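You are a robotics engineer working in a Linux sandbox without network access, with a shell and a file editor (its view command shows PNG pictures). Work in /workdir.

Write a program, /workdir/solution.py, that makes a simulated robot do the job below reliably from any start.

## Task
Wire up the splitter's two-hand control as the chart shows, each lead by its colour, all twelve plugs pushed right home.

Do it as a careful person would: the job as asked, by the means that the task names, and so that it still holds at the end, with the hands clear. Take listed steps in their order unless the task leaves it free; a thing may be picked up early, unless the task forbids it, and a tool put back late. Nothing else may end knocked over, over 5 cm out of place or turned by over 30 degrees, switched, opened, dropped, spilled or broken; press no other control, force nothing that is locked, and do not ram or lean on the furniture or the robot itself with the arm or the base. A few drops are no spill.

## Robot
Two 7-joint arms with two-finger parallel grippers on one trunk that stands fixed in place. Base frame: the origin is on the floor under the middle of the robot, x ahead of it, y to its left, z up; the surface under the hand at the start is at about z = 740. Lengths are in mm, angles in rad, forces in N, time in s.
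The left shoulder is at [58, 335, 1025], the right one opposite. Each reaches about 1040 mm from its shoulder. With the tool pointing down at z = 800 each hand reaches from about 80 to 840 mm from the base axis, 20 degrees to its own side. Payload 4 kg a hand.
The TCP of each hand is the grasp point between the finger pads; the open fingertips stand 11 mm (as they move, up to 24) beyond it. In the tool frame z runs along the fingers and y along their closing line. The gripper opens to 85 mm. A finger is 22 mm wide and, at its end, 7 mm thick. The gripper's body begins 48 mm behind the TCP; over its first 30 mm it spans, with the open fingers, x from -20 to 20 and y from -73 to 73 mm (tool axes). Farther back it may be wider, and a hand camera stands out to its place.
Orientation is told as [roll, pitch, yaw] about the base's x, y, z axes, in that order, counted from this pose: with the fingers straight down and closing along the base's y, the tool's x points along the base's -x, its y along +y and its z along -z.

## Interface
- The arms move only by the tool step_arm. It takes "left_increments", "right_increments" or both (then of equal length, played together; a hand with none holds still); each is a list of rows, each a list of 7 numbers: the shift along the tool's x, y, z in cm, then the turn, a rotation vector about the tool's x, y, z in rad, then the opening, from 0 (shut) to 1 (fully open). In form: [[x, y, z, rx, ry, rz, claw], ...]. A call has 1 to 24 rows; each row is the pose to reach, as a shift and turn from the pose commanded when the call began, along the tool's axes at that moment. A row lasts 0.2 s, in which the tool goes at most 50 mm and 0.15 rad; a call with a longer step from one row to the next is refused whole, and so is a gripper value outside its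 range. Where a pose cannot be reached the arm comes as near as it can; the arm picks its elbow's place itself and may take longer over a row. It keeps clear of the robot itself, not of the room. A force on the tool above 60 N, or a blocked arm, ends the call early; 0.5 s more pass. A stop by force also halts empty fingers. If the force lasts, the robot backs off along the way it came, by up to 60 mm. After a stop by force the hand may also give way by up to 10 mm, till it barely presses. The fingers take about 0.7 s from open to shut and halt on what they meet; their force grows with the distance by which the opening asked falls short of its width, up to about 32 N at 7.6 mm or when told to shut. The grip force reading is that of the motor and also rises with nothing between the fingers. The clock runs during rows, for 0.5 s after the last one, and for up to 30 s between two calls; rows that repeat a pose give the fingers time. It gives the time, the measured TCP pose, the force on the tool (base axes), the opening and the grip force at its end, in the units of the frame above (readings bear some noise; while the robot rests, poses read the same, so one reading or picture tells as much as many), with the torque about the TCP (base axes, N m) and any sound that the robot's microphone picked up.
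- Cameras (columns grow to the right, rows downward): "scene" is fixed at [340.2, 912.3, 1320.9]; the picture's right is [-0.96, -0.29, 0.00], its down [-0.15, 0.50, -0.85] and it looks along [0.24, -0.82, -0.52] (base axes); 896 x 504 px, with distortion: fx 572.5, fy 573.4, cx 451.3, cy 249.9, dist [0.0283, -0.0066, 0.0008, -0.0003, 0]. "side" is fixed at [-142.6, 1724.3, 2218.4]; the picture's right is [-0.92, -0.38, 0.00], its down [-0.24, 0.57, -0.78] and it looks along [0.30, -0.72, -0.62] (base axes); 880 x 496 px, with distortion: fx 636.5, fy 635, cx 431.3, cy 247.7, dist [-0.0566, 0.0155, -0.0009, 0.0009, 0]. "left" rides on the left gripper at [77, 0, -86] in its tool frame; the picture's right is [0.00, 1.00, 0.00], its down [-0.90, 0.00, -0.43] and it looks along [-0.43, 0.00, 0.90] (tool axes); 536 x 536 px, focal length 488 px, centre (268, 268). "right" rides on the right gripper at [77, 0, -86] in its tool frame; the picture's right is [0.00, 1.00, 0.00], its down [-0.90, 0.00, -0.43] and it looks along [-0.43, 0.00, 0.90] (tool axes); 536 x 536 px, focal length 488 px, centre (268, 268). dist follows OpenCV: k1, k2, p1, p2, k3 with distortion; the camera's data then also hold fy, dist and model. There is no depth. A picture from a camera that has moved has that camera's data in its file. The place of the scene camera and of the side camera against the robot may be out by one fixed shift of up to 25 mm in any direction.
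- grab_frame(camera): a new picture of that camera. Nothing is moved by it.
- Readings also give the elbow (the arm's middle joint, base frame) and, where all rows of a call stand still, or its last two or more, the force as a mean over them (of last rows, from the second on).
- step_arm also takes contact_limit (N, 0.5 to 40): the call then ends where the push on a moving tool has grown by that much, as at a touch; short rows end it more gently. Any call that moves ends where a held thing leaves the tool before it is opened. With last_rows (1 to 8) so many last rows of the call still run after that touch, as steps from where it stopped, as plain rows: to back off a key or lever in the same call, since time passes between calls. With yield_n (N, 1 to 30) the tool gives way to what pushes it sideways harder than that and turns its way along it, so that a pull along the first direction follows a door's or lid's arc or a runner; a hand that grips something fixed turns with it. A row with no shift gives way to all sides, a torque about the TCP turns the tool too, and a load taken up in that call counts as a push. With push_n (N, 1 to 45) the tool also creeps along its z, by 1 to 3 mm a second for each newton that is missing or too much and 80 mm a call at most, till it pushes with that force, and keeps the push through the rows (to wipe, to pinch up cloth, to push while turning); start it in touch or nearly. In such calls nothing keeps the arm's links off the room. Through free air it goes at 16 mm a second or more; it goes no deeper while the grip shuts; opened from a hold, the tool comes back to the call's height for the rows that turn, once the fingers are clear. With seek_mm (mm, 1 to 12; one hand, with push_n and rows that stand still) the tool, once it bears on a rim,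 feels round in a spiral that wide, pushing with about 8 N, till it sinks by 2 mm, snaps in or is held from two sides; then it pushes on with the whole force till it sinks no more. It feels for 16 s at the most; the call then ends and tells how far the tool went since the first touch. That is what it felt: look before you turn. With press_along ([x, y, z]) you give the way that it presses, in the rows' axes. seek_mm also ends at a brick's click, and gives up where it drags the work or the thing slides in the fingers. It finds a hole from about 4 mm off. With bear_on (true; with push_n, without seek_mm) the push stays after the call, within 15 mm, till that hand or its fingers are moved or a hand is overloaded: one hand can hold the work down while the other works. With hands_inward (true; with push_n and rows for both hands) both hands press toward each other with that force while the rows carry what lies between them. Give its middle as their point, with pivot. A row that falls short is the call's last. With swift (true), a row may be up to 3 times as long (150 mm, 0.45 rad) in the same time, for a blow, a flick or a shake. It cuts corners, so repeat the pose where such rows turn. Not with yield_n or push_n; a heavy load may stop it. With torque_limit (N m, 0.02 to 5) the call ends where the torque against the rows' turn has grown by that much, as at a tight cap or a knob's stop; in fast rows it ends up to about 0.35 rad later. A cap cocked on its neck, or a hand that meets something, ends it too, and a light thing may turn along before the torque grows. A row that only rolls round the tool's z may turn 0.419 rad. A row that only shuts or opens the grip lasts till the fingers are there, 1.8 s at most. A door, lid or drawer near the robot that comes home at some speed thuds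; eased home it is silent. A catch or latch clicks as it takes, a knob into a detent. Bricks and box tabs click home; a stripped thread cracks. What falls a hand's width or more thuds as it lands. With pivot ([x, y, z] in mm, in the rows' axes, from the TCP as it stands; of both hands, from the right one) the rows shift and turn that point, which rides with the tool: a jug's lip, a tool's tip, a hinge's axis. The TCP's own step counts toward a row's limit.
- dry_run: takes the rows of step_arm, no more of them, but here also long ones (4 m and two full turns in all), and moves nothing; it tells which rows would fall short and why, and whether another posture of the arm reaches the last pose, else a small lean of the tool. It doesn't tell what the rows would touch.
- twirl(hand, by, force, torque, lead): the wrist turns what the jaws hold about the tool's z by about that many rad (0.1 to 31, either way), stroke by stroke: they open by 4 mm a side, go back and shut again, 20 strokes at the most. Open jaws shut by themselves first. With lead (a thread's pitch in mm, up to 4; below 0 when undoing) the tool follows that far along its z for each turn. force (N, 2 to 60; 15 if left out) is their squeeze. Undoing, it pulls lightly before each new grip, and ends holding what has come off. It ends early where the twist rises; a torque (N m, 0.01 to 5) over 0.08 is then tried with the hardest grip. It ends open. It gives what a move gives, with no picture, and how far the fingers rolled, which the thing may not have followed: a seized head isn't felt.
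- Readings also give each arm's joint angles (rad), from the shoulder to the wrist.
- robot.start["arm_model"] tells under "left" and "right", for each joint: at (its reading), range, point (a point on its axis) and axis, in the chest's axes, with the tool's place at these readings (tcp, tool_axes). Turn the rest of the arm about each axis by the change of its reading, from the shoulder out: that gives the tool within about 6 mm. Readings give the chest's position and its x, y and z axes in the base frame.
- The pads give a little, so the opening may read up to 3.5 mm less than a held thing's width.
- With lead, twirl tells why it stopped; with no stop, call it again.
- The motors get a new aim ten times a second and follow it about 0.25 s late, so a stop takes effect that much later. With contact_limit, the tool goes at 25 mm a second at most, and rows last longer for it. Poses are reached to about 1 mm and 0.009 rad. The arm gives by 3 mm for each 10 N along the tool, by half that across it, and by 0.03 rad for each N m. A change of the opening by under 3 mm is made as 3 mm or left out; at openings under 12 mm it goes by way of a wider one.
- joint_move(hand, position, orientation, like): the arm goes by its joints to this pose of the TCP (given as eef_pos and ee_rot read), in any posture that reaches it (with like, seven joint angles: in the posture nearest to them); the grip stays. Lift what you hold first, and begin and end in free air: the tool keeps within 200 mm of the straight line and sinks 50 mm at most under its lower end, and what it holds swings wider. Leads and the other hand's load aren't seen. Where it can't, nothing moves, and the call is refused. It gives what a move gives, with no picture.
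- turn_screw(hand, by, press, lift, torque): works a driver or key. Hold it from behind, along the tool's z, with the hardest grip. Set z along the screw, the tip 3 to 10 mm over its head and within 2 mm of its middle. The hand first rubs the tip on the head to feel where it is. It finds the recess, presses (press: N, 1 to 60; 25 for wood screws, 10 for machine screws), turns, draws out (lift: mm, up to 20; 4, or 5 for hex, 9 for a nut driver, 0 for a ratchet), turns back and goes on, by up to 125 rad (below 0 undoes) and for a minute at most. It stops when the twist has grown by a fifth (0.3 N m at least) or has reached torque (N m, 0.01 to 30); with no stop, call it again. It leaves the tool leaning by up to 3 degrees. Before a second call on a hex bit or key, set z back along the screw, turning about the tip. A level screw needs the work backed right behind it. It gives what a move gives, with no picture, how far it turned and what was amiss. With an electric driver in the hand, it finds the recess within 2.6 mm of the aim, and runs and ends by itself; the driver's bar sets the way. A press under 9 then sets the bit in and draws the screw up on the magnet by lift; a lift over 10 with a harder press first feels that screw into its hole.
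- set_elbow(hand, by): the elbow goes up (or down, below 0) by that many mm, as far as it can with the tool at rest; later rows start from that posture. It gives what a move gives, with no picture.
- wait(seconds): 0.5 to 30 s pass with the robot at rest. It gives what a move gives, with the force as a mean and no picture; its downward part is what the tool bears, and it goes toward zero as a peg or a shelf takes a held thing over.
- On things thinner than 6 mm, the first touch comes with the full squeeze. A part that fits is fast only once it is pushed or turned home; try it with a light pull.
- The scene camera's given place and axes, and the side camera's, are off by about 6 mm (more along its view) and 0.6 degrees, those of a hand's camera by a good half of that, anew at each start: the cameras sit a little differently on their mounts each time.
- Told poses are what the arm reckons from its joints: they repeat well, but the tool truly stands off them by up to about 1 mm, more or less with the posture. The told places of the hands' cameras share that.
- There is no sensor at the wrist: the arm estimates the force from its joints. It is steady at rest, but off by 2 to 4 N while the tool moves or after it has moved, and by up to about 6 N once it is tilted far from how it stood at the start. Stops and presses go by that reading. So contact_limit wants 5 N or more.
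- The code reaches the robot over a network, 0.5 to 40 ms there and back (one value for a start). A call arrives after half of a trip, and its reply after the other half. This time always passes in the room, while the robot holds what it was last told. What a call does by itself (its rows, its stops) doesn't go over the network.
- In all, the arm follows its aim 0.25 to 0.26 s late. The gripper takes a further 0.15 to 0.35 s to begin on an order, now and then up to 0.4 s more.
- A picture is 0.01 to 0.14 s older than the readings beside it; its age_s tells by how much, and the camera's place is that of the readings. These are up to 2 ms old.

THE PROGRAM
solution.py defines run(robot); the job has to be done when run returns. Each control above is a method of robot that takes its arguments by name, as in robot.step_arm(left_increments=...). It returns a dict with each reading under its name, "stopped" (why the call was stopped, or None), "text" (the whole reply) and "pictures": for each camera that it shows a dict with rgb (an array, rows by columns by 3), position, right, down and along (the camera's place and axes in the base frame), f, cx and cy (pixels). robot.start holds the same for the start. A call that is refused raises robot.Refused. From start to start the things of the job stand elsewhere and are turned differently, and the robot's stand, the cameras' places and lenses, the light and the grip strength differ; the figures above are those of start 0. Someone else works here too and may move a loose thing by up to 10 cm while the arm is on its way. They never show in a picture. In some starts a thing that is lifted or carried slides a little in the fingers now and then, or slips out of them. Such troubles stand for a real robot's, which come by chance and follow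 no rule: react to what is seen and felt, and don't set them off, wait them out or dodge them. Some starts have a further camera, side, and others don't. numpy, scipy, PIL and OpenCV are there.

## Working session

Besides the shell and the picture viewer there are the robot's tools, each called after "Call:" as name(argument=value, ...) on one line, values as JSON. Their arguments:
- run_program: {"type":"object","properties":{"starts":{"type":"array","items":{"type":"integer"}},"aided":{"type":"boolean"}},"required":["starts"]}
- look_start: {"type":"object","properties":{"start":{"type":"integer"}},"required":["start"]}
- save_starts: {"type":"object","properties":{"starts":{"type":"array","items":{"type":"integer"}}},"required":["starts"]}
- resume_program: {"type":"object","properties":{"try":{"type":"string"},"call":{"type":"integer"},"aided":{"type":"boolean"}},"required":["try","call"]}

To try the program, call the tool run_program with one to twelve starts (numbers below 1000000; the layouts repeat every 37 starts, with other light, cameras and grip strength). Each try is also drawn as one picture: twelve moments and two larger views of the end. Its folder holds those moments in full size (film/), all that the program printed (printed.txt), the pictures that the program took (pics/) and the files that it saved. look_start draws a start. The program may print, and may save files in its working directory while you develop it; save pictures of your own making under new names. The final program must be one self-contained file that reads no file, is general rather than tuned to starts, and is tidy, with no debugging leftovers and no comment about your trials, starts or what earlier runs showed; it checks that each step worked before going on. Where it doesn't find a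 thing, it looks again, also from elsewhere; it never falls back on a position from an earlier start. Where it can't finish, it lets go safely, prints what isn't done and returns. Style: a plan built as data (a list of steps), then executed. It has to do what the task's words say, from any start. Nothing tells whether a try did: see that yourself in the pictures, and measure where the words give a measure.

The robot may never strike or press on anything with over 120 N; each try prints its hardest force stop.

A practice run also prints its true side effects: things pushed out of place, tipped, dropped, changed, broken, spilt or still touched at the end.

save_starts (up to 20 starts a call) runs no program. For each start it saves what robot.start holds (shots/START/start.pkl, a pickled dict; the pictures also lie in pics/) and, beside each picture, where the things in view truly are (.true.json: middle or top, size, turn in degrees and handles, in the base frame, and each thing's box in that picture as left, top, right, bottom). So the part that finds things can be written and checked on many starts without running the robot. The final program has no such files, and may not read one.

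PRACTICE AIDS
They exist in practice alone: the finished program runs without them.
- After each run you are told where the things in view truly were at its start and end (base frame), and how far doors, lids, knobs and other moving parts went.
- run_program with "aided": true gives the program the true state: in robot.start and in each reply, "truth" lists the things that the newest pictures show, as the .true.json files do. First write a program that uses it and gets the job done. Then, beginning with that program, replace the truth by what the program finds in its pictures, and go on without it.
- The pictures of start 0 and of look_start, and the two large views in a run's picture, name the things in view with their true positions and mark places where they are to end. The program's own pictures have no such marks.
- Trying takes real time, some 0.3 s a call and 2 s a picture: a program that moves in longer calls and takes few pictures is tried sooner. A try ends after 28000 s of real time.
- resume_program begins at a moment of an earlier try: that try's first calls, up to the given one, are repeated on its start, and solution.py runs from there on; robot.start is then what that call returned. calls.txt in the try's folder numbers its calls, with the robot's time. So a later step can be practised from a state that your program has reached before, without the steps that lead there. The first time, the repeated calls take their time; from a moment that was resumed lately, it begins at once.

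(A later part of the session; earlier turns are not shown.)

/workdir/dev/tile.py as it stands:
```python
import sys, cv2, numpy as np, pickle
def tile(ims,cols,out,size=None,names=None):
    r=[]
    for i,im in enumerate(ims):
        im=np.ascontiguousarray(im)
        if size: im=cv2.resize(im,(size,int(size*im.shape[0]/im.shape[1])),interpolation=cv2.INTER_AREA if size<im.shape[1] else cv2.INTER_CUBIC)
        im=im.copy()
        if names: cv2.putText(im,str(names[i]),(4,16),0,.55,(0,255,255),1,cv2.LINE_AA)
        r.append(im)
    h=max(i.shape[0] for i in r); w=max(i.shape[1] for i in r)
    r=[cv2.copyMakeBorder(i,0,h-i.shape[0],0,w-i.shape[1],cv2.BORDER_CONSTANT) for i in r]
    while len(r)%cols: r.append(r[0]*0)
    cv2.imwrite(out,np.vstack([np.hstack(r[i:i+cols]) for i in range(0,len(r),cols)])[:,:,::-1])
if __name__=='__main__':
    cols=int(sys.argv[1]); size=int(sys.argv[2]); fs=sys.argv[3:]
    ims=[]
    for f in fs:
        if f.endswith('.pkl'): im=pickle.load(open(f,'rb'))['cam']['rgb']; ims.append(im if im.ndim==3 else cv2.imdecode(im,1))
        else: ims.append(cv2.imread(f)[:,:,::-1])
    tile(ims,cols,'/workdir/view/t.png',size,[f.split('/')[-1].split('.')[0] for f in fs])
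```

Call:
run_program(starts=[13,14,16,17], aided=true)

```text
start 13: the program ran to its end; ended at 1288 s after 813 calls; force stops 1, the hardest at 74 N; side effects: none; picture: runs/023_start13/film.png
truly, at the start (base frame, mm): green lead middle [630.0, 335.0, 744.0]; green plug middle [499.0, 346.0, 748.0], turned -88.0 degrees; green plug middle [510.0, 299.0, 747.0], turned -82.0 degrees; yellow lead middle [648.0, -456.0, 743.0]; yellow plug middle [523.0, -456.0, 747.0], turned -82.0 degrees; yellow plug middle [525.0, -499.0, 747.0], turned -78.0 degrees; white lead middle [697.0, 253.0, 743.0]; white plug middle [573.0, 250.0, 747.0], turned -81.0 degrees; white plug middle [572.0, 214.0, 747.0], turned -76.0 degrees; red lead middle [514.0, -351.0, 743.0]; red plug middle [396.0, -302.0, 747.0], turned -105.0 degrees; red plug middle [388.0, -335.0, 747.0], turned -105.0 degrees; orange lead middle [530.0, 354.0, 743.0]; orange plug middle [406.0, 324.0, 747.0], turned -71.0 degrees; orange plug middle [419.0, 292.0, 747.0], turned -74.0 degrees; blue lead middle [534.0, -504.0, 743.0]
truly, at the end (base frame, mm): green lead middle [566.0, 71.0, 816.0]; green plug middle [649.0, 55.0, 812.0], turned -62.0 degrees; green plug middle [532.0, -11.0, 796.0], turned -86.0 degrees; yellow lead middle [647.0, -468.0, 743.0]; yellow plug middle [522.0, -453.0, 747.0], turned -84.0 degrees; yellow plug middle [519.0, -497.0, 747.0], turned -84.0 degrees; white lead middle [533.0, -53.0, 850.0]; white plug middle [649.0, -30.0, 815.0], turned 180.0 degrees; white plug middle [533.0, 41.0, 795.0], turned -24.0 degrees; red lead middle [633.0, 39.0, 810.0]; red plug middle [532.0, 67.0, 796.0], turned -144.0 degrees; red plug middle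 [649.0, -71.0, 812.0], turned -12.0 degrees; orange lead middle [531.0, 353.0, 743.0]; orange plug middle [407.0, 324.0, 747.0], turned -71.0 degrees; orange plug middle [419.0, 292.0, 747.0], turned -74.0 degrees; blue lead middle [555.0, -92.0, 831.0]
 blue lead: stopped in row 8 (left hand): the arm was blocked; the commanded pose is now the measured one.
The blue lead: the left hand fell short of its aim.
The blue lead: the left hand fell short of its aim.
The blue lead: the left hand fell short of its aim.
wire: stopped in row 3 (left hand): the arm was blocked; the commanded pose is now the measured one.
The yellow lead: the left hand fell short of its aim.
The yellow lead: the left hand fell short of its aim.
The yellow lead: the left hand fell short of its aim.
The yellow lead: the left hand fell short of its aim.
The yellow lead: the left hand fell short of its aim.
The yellow lead: the left hand fell short of its aim.
The yellow lead: stopped in row 3 (left hand): the arm was blocked; the commanded pose is now the measured one.
The yellow lead: the left hand fell short of its aim.
The yellow lead: the left hand fell short of its aim.
The yellow lead: the left hand fell short of its aim.
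The yellow lead: the left hand fell short of its aim.
The yellow lead: the left hand fell short of its aim.
The yellow lead: the left hand fell short of its aim.
The yellow lead: the left hand fell short of its aim.
The yellow lead: stopped in row 3 (left hand): the arm was blocked; the commanded pose is now the measured one.
The yellow lead: the left hand fell short of its aim.
wire: the left hand fell short of its aim.
The orange lead: the left hand fell short of its aim.
The orange lead: the left hand fell short of its aim.
The orange lead: the left hand fell short of its aim.
The orange lead: the left hand fell short of its aim.
The orange lead: the left hand fell short of its aim.
The orange lead: stopped in row 3 (left hand): the arm was blocked; the commanded pose is now the measured one.
The orange lead: the left hand fell short of its aim.
The orange lead: the left hand fell short of its aim.
The orange lead: the left hand fell short of its aim.
The orange lead: the left hand fell short of its aim.
The orange lead: the left hand fell short of its aim.
The orange lead: the left hand fell short of its aim.
The orange lead: stopped in row 3 (left hand): the arm was blocked; the commanded pose is now the measured one.
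The orange lead: the left hand fell short of its aim.
The orange lead: the left hand fell short of its aim.
The orange lead: the left hand fell short of its aim.
wire: the left hand fell short of its aim.
Not done: no plug is known to be home in LEFT HAND, MOTOR, RAM LIMIT, RIGHT HAND, B, E, F

start 14: the program ran to its end; ended at 1473 s after 913 calls; force stops 0; side effects: none; picture: runs/023_start14/film.png
truly, at the start (base frame, mm): green lead middle [659.0, 377.0, 743.0]; green plug middle [533.0, 356.0, 747.0], turned -73.0 degrees; green plug middle [543.0, 324.0, 747.0], turned -73.0 degrees; yellow lead middle [663.0, -500.0, 743.0]; yellow plug middle [547.0, -445.0, 747.0], turned -108.0 degrees; yellow plug middle [537.0, -478.0, 747.0], turned -108.0 degrees; white lead middle [533.0, 261.0, 744.0]; white plug middle [407.0, 261.0, 747.0], turned -87.0 degrees; white plug middle [409.0, 227.0, 747.0], turned -87.0 degrees; red lead middle [659.0, -326.0, 743.0]; red plug middle [555.0, -253.0, 747.0], turned -117.0 degrees; red plug middle [539.0, -283.0, 747.0], turned -117.0 degrees; orange lead middle [624.0, 455.0, 743.0]; orange plug middle [497.0, 453.0, 747.0], turned -81.0 degrees; orange plug middle [502.0, 419.0, 747.0], turned -81.0 degrees; blue lead middle [499.0, -384.0, 743.0]
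truly, at the end (base frame, mm): green lead middle [549.0, 97.0, 810.0]; green plug middle [649.0, 105.0, 812.0], turned 24.0 degrees; green plug middle [532.0, 39.0, 796.0], turned -73.0 degrees; yellow lead middle [637.0, 162.0, 805.0]; yellow plug middle [532.0, 195.0, 796.0], turned -157.0 degrees; yellow plug middle [649.0, 63.0, 812.0], turned -13.0 degrees; white lead middle [573.0, -19.0, 827.0]; white plug middle [532.0, -117.0, 796.0], turned -82.0 degrees; white plug middle [649.0, 21.0, 812.0], turned -98.0 degrees; red lead middle [634.0, 90.0, 809.0]; red plug middle [532.0, 117.0, 796.0], turned -150.0 degrees; red plug middle [649.0, -20.0, 812.0], turned -5.0 degrees; orange lead middle [572.0, -138.0, 821.0]; orange plug middle [532.0, -195.0, 796.0], turned -110.0 degrees; orange plug middle [649.0, -63.0, 812.0], turned -180.0 degrees; blue lead middle [561.0, -108.0, 807.0]
The white lead: dropped.
The green lead: dropped.
The blue lead: dropped.
The blue lead: the left hand fell short of its aim.
The blue lead: the left hand fell short of its aim.
The orange lead: dropped.
The orange lead: the right hand fell short of its aim.
wire: the right hand fell short of its aim.

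start 16: the program ran to its end; ended at 1680 s after 1174 calls; force stops 0; side effects: none; picture: runs/023_start16/film.png
truly, at the start (base frame, mm): green lead middle [599.0, 293.0, 743.0]; green plug middle [474.0, 316.0, 747.0], turned -93.0 degrees; green plug middle [472.0, 282.0, 747.0], turned -93.0 degrees; yellow lead middle [650.0, -465.0, 745.0]; yellow plug middle [525.0, -479.0, 747.0], turned 94.0 degrees; yellow plug middle [535.0, -515.0, 748.0], turned 118.0 degrees; white lead middle [702.0, 213.0, 743.0]; white plug middle [589.0, 258.0, 747.0], turned -116.0 degrees; white plug middle [574.0, 228.0, 747.0], turned -116.0 degrees; red lead middle [659.0, -299.0, 745.0]; red plug middle [530.0, -297.0, 747.0], turned -65.0 degrees; red plug middle [545.0, -327.0, 747.0], turned -65.0 degrees; orange lead middle [674.0, 401.0, 743.0]; orange plug middle [548.0, 419.0, 747.0], turned -91.0 degrees; orange plug middle [547.0, 385.0, 747.0], turned -91.0 degrees; blue lead middle [575.0, -375.0, 743.0]
truly, at the end (base frame, mm): green lead middle [658.0, 50.0, 802.0]; green plug middle [699.0, 55.0, 812.0], turned -150.0 degrees; green plug middle [582.0, -11.0, 796.0], turned -136.0 degrees; yellow lead middle [629.0, 91.0, 817.0]; yellow plug middle [582.0, 145.0, 796.0], turned 16.0 degrees; yellow plug middle [699.0, 13.0, 812.0], turned 83.0 degrees; white lead middle [693.0, -114.0, 809.0]; white plug middle [699.0, -30.0, 812.0], turned -179.0 degrees; white plug middle [582.0, -167.0, 796.0], turned -40.0 degrees; red lead middle [634.0, 22.0, 817.0]; red plug middle [582.0, 67.0, 796.0], turned 175.0 degrees; red plug middle [699.0, -71.0, 812.0], turned 54.0 degrees; orange lead middle [614.0, -180.0, 830.0];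 orange plug middle [582.0, -245.0, 796.0], turned 20.0 degrees; orange plug middle [699.0, -113.0, 812.0], turned -67.0 degrees; blue lead middle [687.0, -202.0, 796.0]
The white lead: dropped.
The white lead: stopped in row 1 (left hand): the held thing left the tool; the commanded pose is now the measured one.
The green lead: dropped.
The green lead: the left hand fell short of its aim.
The blue lead: dropped.
The blue lead: stopped in row 12 (left hand): the arm was blocked; the commanded pose is now the measured one.
The blue lead: stopped in row 6 (left hand): the held thing left the tool; the commanded pose is now the measured one.
The blue lead: it was not found.
The blue lead: it was not found.
The blue lead: it was not found.
The blue lead: it was not found.
The blue lead: it was not found.
The blue lead: it was not found.
The orange lead: dropped.
The blue lead: it was not found.
The blue lead: it was not found.
The blue lead: it was not found.
The blue lead: it was not found.
The blue lead: it was not found.
The blue lead: it was not found.
The blue lead: it was not found.
The blue lead: it was not found.
The blue lead: it was not found.
The blue lead: it was not found.
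The blue lead: it was not found.
The blue lead: it was not found.
Not done: no plug is known to be home in MOTOR, F

start 17: the program ran to its end; ended at 1647 s after 1018 calls; force stops 2, the hardest at 60 N; side effects: none; picture: runs/023_start17/film.png
truly, at the start (base frame, mm): green lead middle [659.0, 388.0, 743.0]; green plug middle [532.0, 374.0, 747.0], turned -76.0 degrees; green plug middle [540.0, 341.0, 747.0], turned -76.0 degrees; yellow lead middle [650.0, -405.0, 743.0]; yellow plug middle [532.0, -454.0, 747.0], turned -60.0 degrees; yellow plug middle [549.0, -483.0, 747.0], turned -60.0 degrees; white lead middle [638.0, 270.0, 743.0]; white plug middle [514.0, 297.0, 747.0], turned -95.0 degrees; white plug middle [511.0, 263.0, 747.0], turned -95.0 degrees; red lead middle [439.0, -249.0, 747.0]; red plug middle [404.0, -162.0, 747.0], turned -57.0 degrees; red plug middle [422.0, -190.0, 747.0], turned -58.0 degrees; orange lead middle [537.0, 318.0, 746.0]; orange plug middle [413.0, 332.0, 747.0], turned -92.0 degrees; orange plug middle [412.0, 298.0, 747.0], turned -92.0 degrees; blue lead middle [520.0, -278.0, 743.0]
truly, at the end (base frame, mm): green lead middle [568.0, 120.0, 814.0]; green plug middle [649.0, 105.0, 812.0], turned -64.0 degrees; green plug middle [532.0, 39.0, 796.0], turned -73.0 degrees; yellow lead middle [636.0, 163.0, 805.0]; yellow plug middle [532.0, 195.0, 796.0], turned -156.0 degrees; yellow plug middle [649.0, 63.0, 812.0], turned -5.0 degrees; white lead middle [574.0, 46.0, 758.0]; white plug middle [577.0, -78.0, 754.0], turned 166.0 degrees; white plug middle [557.0, -74.0, 751.0], turned 180.0 degrees; red lead middle [644.0, 91.0, 789.0]; red plug middle [649.0, -21.0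, 812.0], turned -2.0 degrees; red plug middle [532.0, 117.0, 796.0], turned 19.0 degrees; orange lead middle [633.0, -162.0, 802.0]; orange plug middle [649.0, -63.0, 812.0], turned -140.0 degrees; orange plug middle [532.0, -195.0, 796.0], turned -22.0 degrees; blue lead middle [562.0, -112.0, 792.0]
The white lead: dropped.
The white lead: stopped in row 4 (right hand): the force on the tool passed its limit at 60 N (the readings are from after the stop); the commanded pose is now the measured one.
The white lead: the right hand fell short of its aim.
wire: the right hand fell short of its aim.
The green lead: dropped.
The green lead: its plug is no longer in A.
The blue lead: dropped.
The blue lead: no plug is seen hanging from it.
The orange lead: dropped.
The orange lead: the left hand fell short of its aim.
The orange lead: the left hand fell short of its aim.
The white lead: stopped in row 4 (right hand): the force on the tool passed its limit at 60 N (the readings are from after the stop); the commanded pose is now the measured one.
The white lead: the right hand fell short of its aim.
wire: the right hand fell short of its aim.
Not done: no plug is known to be home in RAM LIMIT, C
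```

```bash
cd /workdir; for s in 13 14 16 17; do echo == $s; awk '/^#/{n=$1;t=$2} /PRINT|BAD/{sub(/>> (PRINT )?(The )?/,""); print n,t,substr($0,1,70)}' runs/023_start$s/log.txt | uniq -f2 | head -14; done
```

```text
== 13
#28 hold_up/hold_up BAD injected drop left
#31 drop/grip white lead: dropped.
#193 pic BAD injected drop left
#323 hold_up/hold_up BAD injected drop right
#326 drop/grip green lead: dropped.
#380 plug_in green lead: its plug did not go into A.
#508 pic BAD injected drop right
#511 drop/grip blue lead: dropped.
#522 unplug blue lead: stopped in row 12 (left hand): the arm was blocked; the com
#528 hold_up/hold_up blue lead: stopped in row 8 (left hand): the arm was blocked; the comm
#552 hold_up/hold_up wire: stopped in row 8 (left hand): the arm was blocked; the commanded
#553 hold_up/hold_up yellow lead: stopped in row 8 (left hand): the arm was blocked; the co
#601 hold_up/hold_up wire: stopped in row 8 (left hand): the arm was blocked; the commanded
#602 hold_up/hold_up orange lead: stopped in row 8 (left hand): the arm was blocked; the co
== 14
#28 hold_up/hold_up BAD injected drop left
#31 drop/grip white lead: dropped.
#217 pic BAD injected drop left
#330 hold_up/hold_up BAD injected drop right
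#333 drop/grip green lead: dropped.
#486 pic BAD injected drop right
#489 drop/grip blue lead: dropped.
#534 plug_in blue lead: the left hand fell short of its aim.
#663 hold_up/hold_up BAD injected drop left
#666 drop/grip orange lead: dropped.
#728 pick_up orange lead: the right hand fell short of its aim.
#731 recover/park wire: the right hand fell short of its aim.
== 16
#28 hold_up/hold_up BAD injected drop left
#31 drop/grip white lead: dropped.
#96 let_hang white lead: stopped in row 1 (left hand): the held thing left the tool
#227 pic BAD injected drop left
#344 hold_up/hold_up BAD injected drop right
#347 drop/grip green lead: dropped.
#370 hold_up/hold_up green lead: the left hand fell short of its aim.
#522 pic BAD injected drop right
#525 drop/grip blue lead: dropped.
#536 unplug blue lead: stopped in row 12 (left hand): the arm was blocked; the com
#539 hold_up/hold_up blue lead: stopped in row 6 (left hand): the held thing left the tool;
#562 pic blue lead: it was not found.
#787 hold_up/hold_up BAD injected drop left
#790 drop/grip orange lead: dropped.
== 17
#28 hold_up/hold_up BAD injected drop left
#31 drop/grip white lead: dropped.
#51 pick_up white lead: stopped in row 4 (right hand): the force on the tool passe
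#71 pick_up white lead: the right hand fell short of its aim.
#74 recover/park wire: the right hand fell short of its aim.
#172 pic BAD injected drop left
#294 hold_up/hold_up BAD injected drop right
#297 drop/grip green lead: dropped.
#353 release/grip green lead: its plug is no longer in A.
#523 pic BAD injected drop right
#526 drop/grip blue lead: dropped.
#561 pic blue lead: no plug is seen hanging from it.
#737 hold_up/hold_up BAD injected drop left
#740 drop/grip orange lead: dropped.
```

```bash
cd /workdir; f(){ ls runs/023_start$1/p*.pkl | awk -v n=$2 -F'/p' '{if ($2+0>=n) print}' | head -${3:-1}; }; python dev/tile.py 4 400 $(f 13 32) $(f 13 327) $(f 14 667 2) $(f 16 32) $(f 16 540) $(f 17 32 2) $(f 17 38) $(f 17 298) $(f 17 741) $(f 14 334); sed -n '/^#516 /,/^#530 /p' runs/023_start13/log.txt | cut -c1-210; sed -n '/^#533 /,/^#540 /p' runs/023_start16/log.txt | cut -c1-210
```

```text
#516 park/swing_to t=896/2238 r [470,-330,1100] F[0,0,0] op60.5 j[-0.8,0.7,-1.7,1.4,-2.4,-1.8,-0.7] e1345  
#517 park/swing_to t=896/2238 l [470,330,1100] F[0,-2,1] op28.3 j[-0.8,0.7,-1.7,1.4,-2.4,-1.8,-0.7] e1346  
#518 park/swing_to t=897/2239 r [470,-330,1100] F[0,0,0] op60.5 j[-0.8,0.7,-1.7,1.4,-2.4,-1.8,-0.7] e1345  
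#519 unplug/take_seated t=900/2243 l [612,-139,864] F[0,-2,3] op28.3 j[0.3,1.1,-1.1,1.4,-1.5,-1.0,-1.3] e1221  
#520 take_seated/feel t=903/2252 l [637,-150,827] F[1,-1,3] op28.3 j[0.3,1.2,-1.0,1.3,-1.5,-0.9,-1.3] e1190  
#521 take_seated/grip t=904/2257 l [637,-150,827] F[0,-1,4] op14.4 j[0.3,1.2,-1.0,1.3,-1.5,-0.9,-1.3] e1191  
#522 unplug t=908/2276 l [635,-149,832] F[3,-3,0] op14.4 j[0.3,1.2,-1.1,1.3,-1.6,-1.0,-1.2] e1184 stopped in row 12 (left hand): the arm was blocked; the commanded pose is now the measured one 
>> PRINT The blue lead: stopped in row 12 (left hand): the arm was blocked; the commanded pose is now the measured one.
#523 recover/wait t=909/2284   
#524 park/swing_to t=910/2288 r [470,-330,1100] F[0,1,0] op60.5 j[-0.8,0.7,-1.7,1.4,-2.4,-1.8,-0.7] e1345  
#525 hold_up/hold_up t=912/2303 l [594,-154,952] F[-5,-4,-5] op2.9 j[0.4,1.1,-1.2,0.9,-1.9,-1.4,-0.9] e1221 stopped in row 12 (left hand): the arm was blocked; the commanded pose is now the measured one 
>> PRINT The blue lead: stopped in row 12 (left hand): the arm was blocked; the commanded pose is now the measured one.
#526 recover/wait t=914/2308   
#527 park/swing_to t=915/2309 r [470,-330,1100] F[1,2,-1] op60.5 j[-0.8,0.7,-1.7,1.4,-2.4,-1.8,-0.7] e1345  
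#528 hold_up/hold_up t=917/2317 l [586,-155,955] F[-3,-2,-5] op2.9 j[0.5,1.1,-1.2,0.7,-1.9,-1.6,-0.8] e1211 stopped in row 8 (left hand): the arm was blocked; the commanded pose is now the measured one 
>> PRINT The blue lead: stopped in row 8 (left hand): the arm was blocked; the commanded pose is now the measured one.
#529 recover/wait t=918/2323   
#530 park/swing_to t=919/2325 r [470,-330,1100] F[0,2,-2] op60.5 j[-0.8,0.7,-1.7,1.4,-2.4,-1.8,-0.7] e1345  
#533 unplug/take_seated t=897/1905 l [666,-137,864] F[0,-1,-1] op28.5 j[0.3,1.2,-1.1,1.2,-1.5,-1.0,-1.2] e1197  
#534 take_seated/feel t=900/1907 l [690,-147,828] F[0,-1,-1] op28.5 j[0.3,1.2,-1.1,1.1,-1.5,-0.9,-1.1] e1165  
#535 take_seated/grip t=901/1911 l [688,-150,828] F[0,-4,-2] op14.4 j[0.3,1.2,-1.1,1.1,-1.5,-0.9,-1.1] e1165  
#536 unplug t=904/1926 l [683,-147,835] F[1,-2,-1] op14.4 j[0.3,1.2,-1.1,1.1,-1.6,-1.0,-1.0] e1168 stopped in row 12 (left hand): the arm was blocked; the commanded pose is now the measured one 
>> PRINT The blue lead: stopped in row 12 (left hand): the arm was blocked; the commanded pose is now the measured one.
#537 recover/wait t=906/1931   
#538 park/swing_to t=907/1933 r [470,-330,1100] F[1,-2,1] op60.5 j[-0.8,0.7,-1.7,1.4,-2.4,-1.8,-0.7] e1347  
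#539 hold_up/hold_up t=908/1939 l [670,-147,928] F[0,0,-2] op0.0 j[0.3,1.1,-1.2,1.0,-1.8,-1.1,-0.9] e1210 stopped in row 6 (left hand): the held thing left the tool; the commanded pose is now the measured one 
>> PRINT The blue lead: stopped in row 6 (left hand): the held thing left the tool; the commanded pose is now the measured one.
#540 recover/wait t=910/1940   
```

View /workdir/view/t.png

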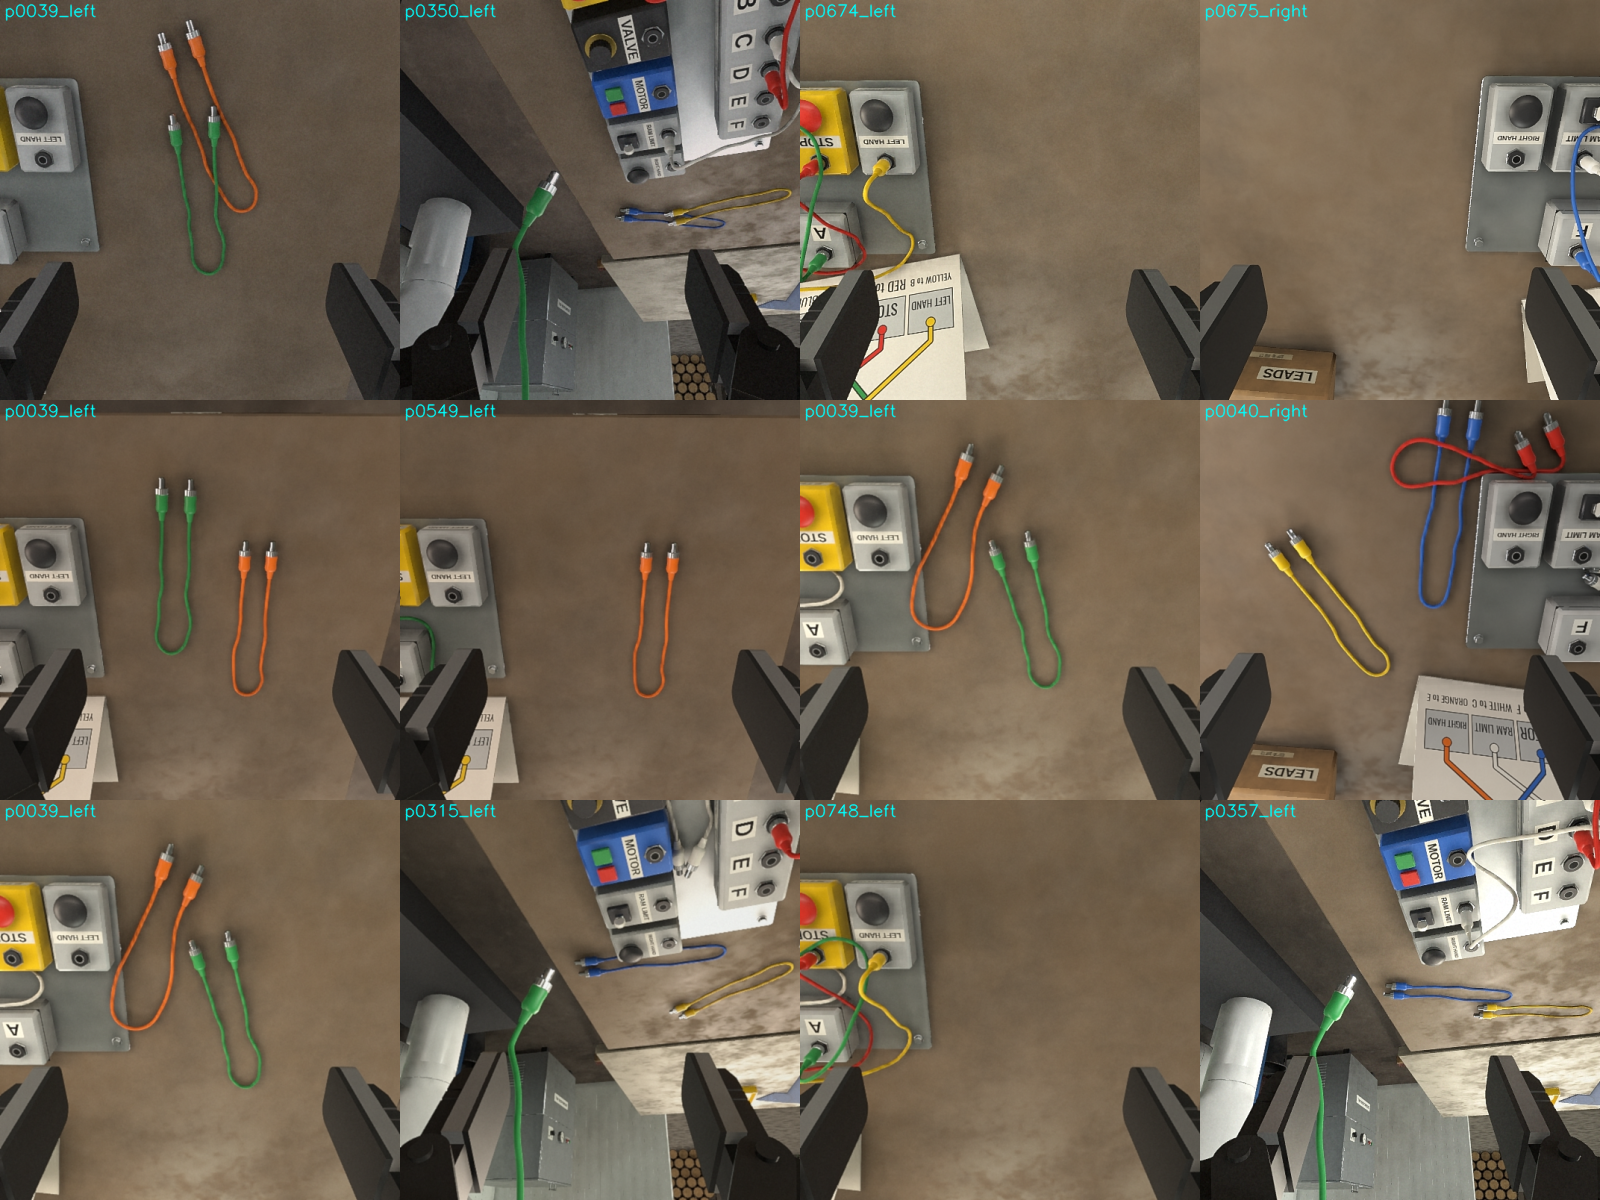

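```bash
cd /workdir; p(){ sed -n "/^#$2 /,/^#$3 /p" runs/023_start$1/log.txt | grep -v "still_view" | cut -c1-165; echo; }; p 14 722 731; p 14 530 538;  p 16 364 371; p 17 47 51; p 17 68 74; p 13 323 337
```

```text
#722 pic left spot_lead/look_from [524,-12,785]t90 [569,27,765]t41
#723 pic right spot_lead/look_from [524,-12,785]t90 [569,27,765]t41
#724 pick_up t=1213/2873 r [555,-60,937] F[0,1,0] op85.2 j[0.0,1.0,-1.3,1.2,-2.2,-1.5,-0.5] e1251  
#725 pic right pick_up [524,-12,785]t90 [569,27,765]t41
#726 pick_up t=1216/2876 r [530,-16,883] F[0,2,0] op27.5 j[0.1,1.1,-1.2,1.3,-2.2,-1.4,-0.6] e1232  
#727 pic right pick_up [524,-12,785]t90 [569,27,765]t41
>> lying [524.9 -13.5 786.3] [-0.82 -0.56 -0.07] 2.10 0.3 True 28
#728 pick_up t=1217/2880 r [533,-17,841] F[1,-3,24] op30.5 j[0.1,1.1,-1.2,1.3,-2.1,-1.4,-0.7] e1211  
>> PRINT The orange lead: the right hand fell short of its aim.
#729 recover/wait t=1218/2888   
#730 park/swing_to t=1220/2893 l [470,330,1100] F[1,-4,-3] op84.8 j[-0.8,0.7,-1.7,1.4,-2.4,-1.8,-0.7] e1344  
#731 recover/park t=1222/2897 r [531,-16,916] F[0,2,0] op27.5 j[0.1,1.0,-1.2,1.2,-2.2,-1.5,-0.6] e1246  

#530 take_hanging t=922/2199 r [369,-17,989] F[-3,2,-1] op60.8 j[0.9,0.7,-0.8,2.5,-1.3,-1.7,-2.7] e1347  
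#531 pic right take_hanging 
>> hanging [435.    5.6 982.4] [ 0.73  0.04 -0.68] 1.34 h20 s28
#532 take_hanging t=924/2204 r [416,1,989] F[-3,1,-3] op60.8 j[0.8,0.7,-0.8,2.4,-1.2,-1.7,-2.6] e1346  
#533 take_hanging/grip t=926/2208 r [416,1,989] F[-3,1,-2] op14.8 j[0.8,0.7,-0.8,2.4,-1.2,-1.7,-2.6] e1346  
#534 plug_in t=929/2219 l [523,-17,1216] F[2,-1,0] op14.8 j[-0.4,0.7,-1.8,1.5,-2.1,-1.0,-0.5] e1350 | r [440,-71,994] F[-2,2,-3] op14.8 j[0.1,0.9,-1.5,2.5,-1.1,-1.8,
>> PRINT The blue lead: the left hand fell short of its aim.
#535 recover/wait t=930/2223   
#536 plug_in t=931/2227 l [542,-30,1176] F[2,-3,0] op14.8 j[-0.4,0.7,-1.7,1.5,-2.0,-1.0,-0.6] e1350 | r [446,-83,996] F[-1,1,-2] op14.8 j[-0.0,0.8,-1.5,2.5,-1.1,-1.7
>> PRINT The blue lead: the left hand fell short of its aim.
#537 recover/wait t=933/2232   
#538 plug_in t=937/2244 l [637,-101,877] F[2,-2,2] op14.8 j[0.2,1.1,-1.0,1.4,-1.6,-0.9,-1.3] e1237 | r [525,-325,949] F[0,3,-1] op14.8 j[-1.2,1.2,-1.8,2.0,-1.8,-1.0,

#364 pic left pick_up [471,22,756]t59 [471,-15,753]t68
#365 pick_up t=615/1264 l [473,-10,843] F[0,1,0] op28.5 j[0.3,0.9,-0.8,1.4,-2.4,-1.1,-2.3] e1291  
#366 pic left pick_up [471,22,756]t59 [471,-15,753]t68
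>> lying [469.6 -14.3 752.9] [-0.31 -0.88 -0.35] 1.98 0.9 True 28
#367 pick_up t=617/1266 l [472,-9,793] F[0,0,1] op28.5 j[0.3,1.0,-0.8,1.5,-2.4,-1.0,-2.4] e1270  
#368 pick_up/feel t=618/1268 l [472,-10,772] F[-1,-1,1] op28.5 j[0.3,1.0,-0.7,1.5,-2.4,-1.0,-2.4] e1259  
#369 pick_up/grip t=620/1270 l [472,-10,772] F[-1,-1,1] op14.4 j[0.3,1.0,-0.7,1.5,-2.4,-1.0,-2.4] e1259  
#370 hold_up/hold_up t=621/1275 l [472,-10,847] F[1,-1,-1] op14.4 j[0.3,0.9,-0.8,1.5,-2.4,-1.1,-2.3] e1298  
>> PRINT The green lead: the left hand fell short of its aim.
#371 recover/wait t=622/1278   

#47 pick_up t=82/117 r [630,-106,897] F[-1,-2,0] op85.2 j[-0.0,1.2,-1.3,1.0,-2.0,-1.6,0.2] e1197  
#48 pic right pick_up [577,-78,754]t101 [557,-74,751]t90
#49 pick_up t=84/121 r [579,-73,842] F[0,-1,1] op20.8 j[-0.0,1.2,-1.3,1.3,-2.0,-1.4,-0.1] e1185  
#50 pic right pick_up [577,-78,754]t101 [557,-74,751]t90
>> lying [577.4 -78.5 753.2] [-0.49 -0.86  0.15] 2.02 0.4 True 21
#51 pick_up t=86/123 r [583,-78,805] F[-10,1,-1] op22.3 j[-0.1,1.2,-1.3,1.3,-2.0,-1.4,-0.1] e1169 stopped in row 4 (right hand): the force on the tool passed its lim

#68 pic right pick_up [577,-78,754]t101 [557,-74,751]t90
#69 pick_up t=110/154 r [578,-73,840] F[0,-1,0] op20.8 j[-0.0,1.2,-1.3,1.3,-2.0,-1.4,-0.1] e1184  
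#70 pic right pick_up [577,-78,754]t101 [557,-74,751]t90
>> lying [577.5 -78.4 753.6] [-0.49 -0.86  0.14] 1.99 0.3 True 21
#71 pick_up t=111/156 r [589,-82,808] F[6,-4,9] op25.6 j[-0.1,1.2,-1.3,1.3,-2.0,-1.4,-0.2] e1172  
>> PRINT The white lead: the right hand fell short of its aim.
#72 recover/wait t=113/157   
#73 park/swing_to t=115/158 l [470,330,1100] F[-1,0,1] op85.2 j[-0.8,0.7,-1.7,1.4,-2.4,-1.8,-0.7] e1345  
#74 recover/park t=116/160 r [581,-76,915] F[0,0,0] op20.8 j[-0.0,1.1,-1.3,1.2,-2.1,-1.6,-0.1] e1220  

#323 hold_up/hold_up t=564/1227 r [465,-26,1340] F[2,0,-3] op14.8 j[-0.6,0.7,-2.2,1.4,-2.2,-1.2,-0.2] e1346  
>> BAD injected drop right
#324 drop/grip t=565/1231 r [465,-26,1340] F[2,0,-3] op30.4 j[-0.6,0.7,-2.2,1.3,-2.2,-1.2,-0.2] e1345  
#325 drop/wait t=566/1236   
#326 drop/grip t=568/1240 r [465,-26,1340] F[2,0,-2] op14.8 j[-0.6,0.7,-2.2,1.3,-2.2,-1.2,-0.2] e1345  
>> PRINT The green lead: dropped.
#327 recover/wait t=569/1246   
#328 park/swing_to t=574/1265 l [470,330,1100] F[2,-1,-1] op60.1 j[-0.8,0.7,-1.7,1.4,-2.4,-1.8,-0.7] e1346  
#329 hold_up/hold_up t=575/1273 r [465,-26,1340] F[1,-1,-2] op14.8 j[-0.6,0.7,-2.2,1.3,-2.2,-1.2,-0.2] e1345  
#330 watch_hanging/swing_to t=580/1290 l [513,121,1090] F[1,0,2] op60.1 j[-0.4,1.2,-2.0,1.3,-2.3,-1.7,0.7] e1181  
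```

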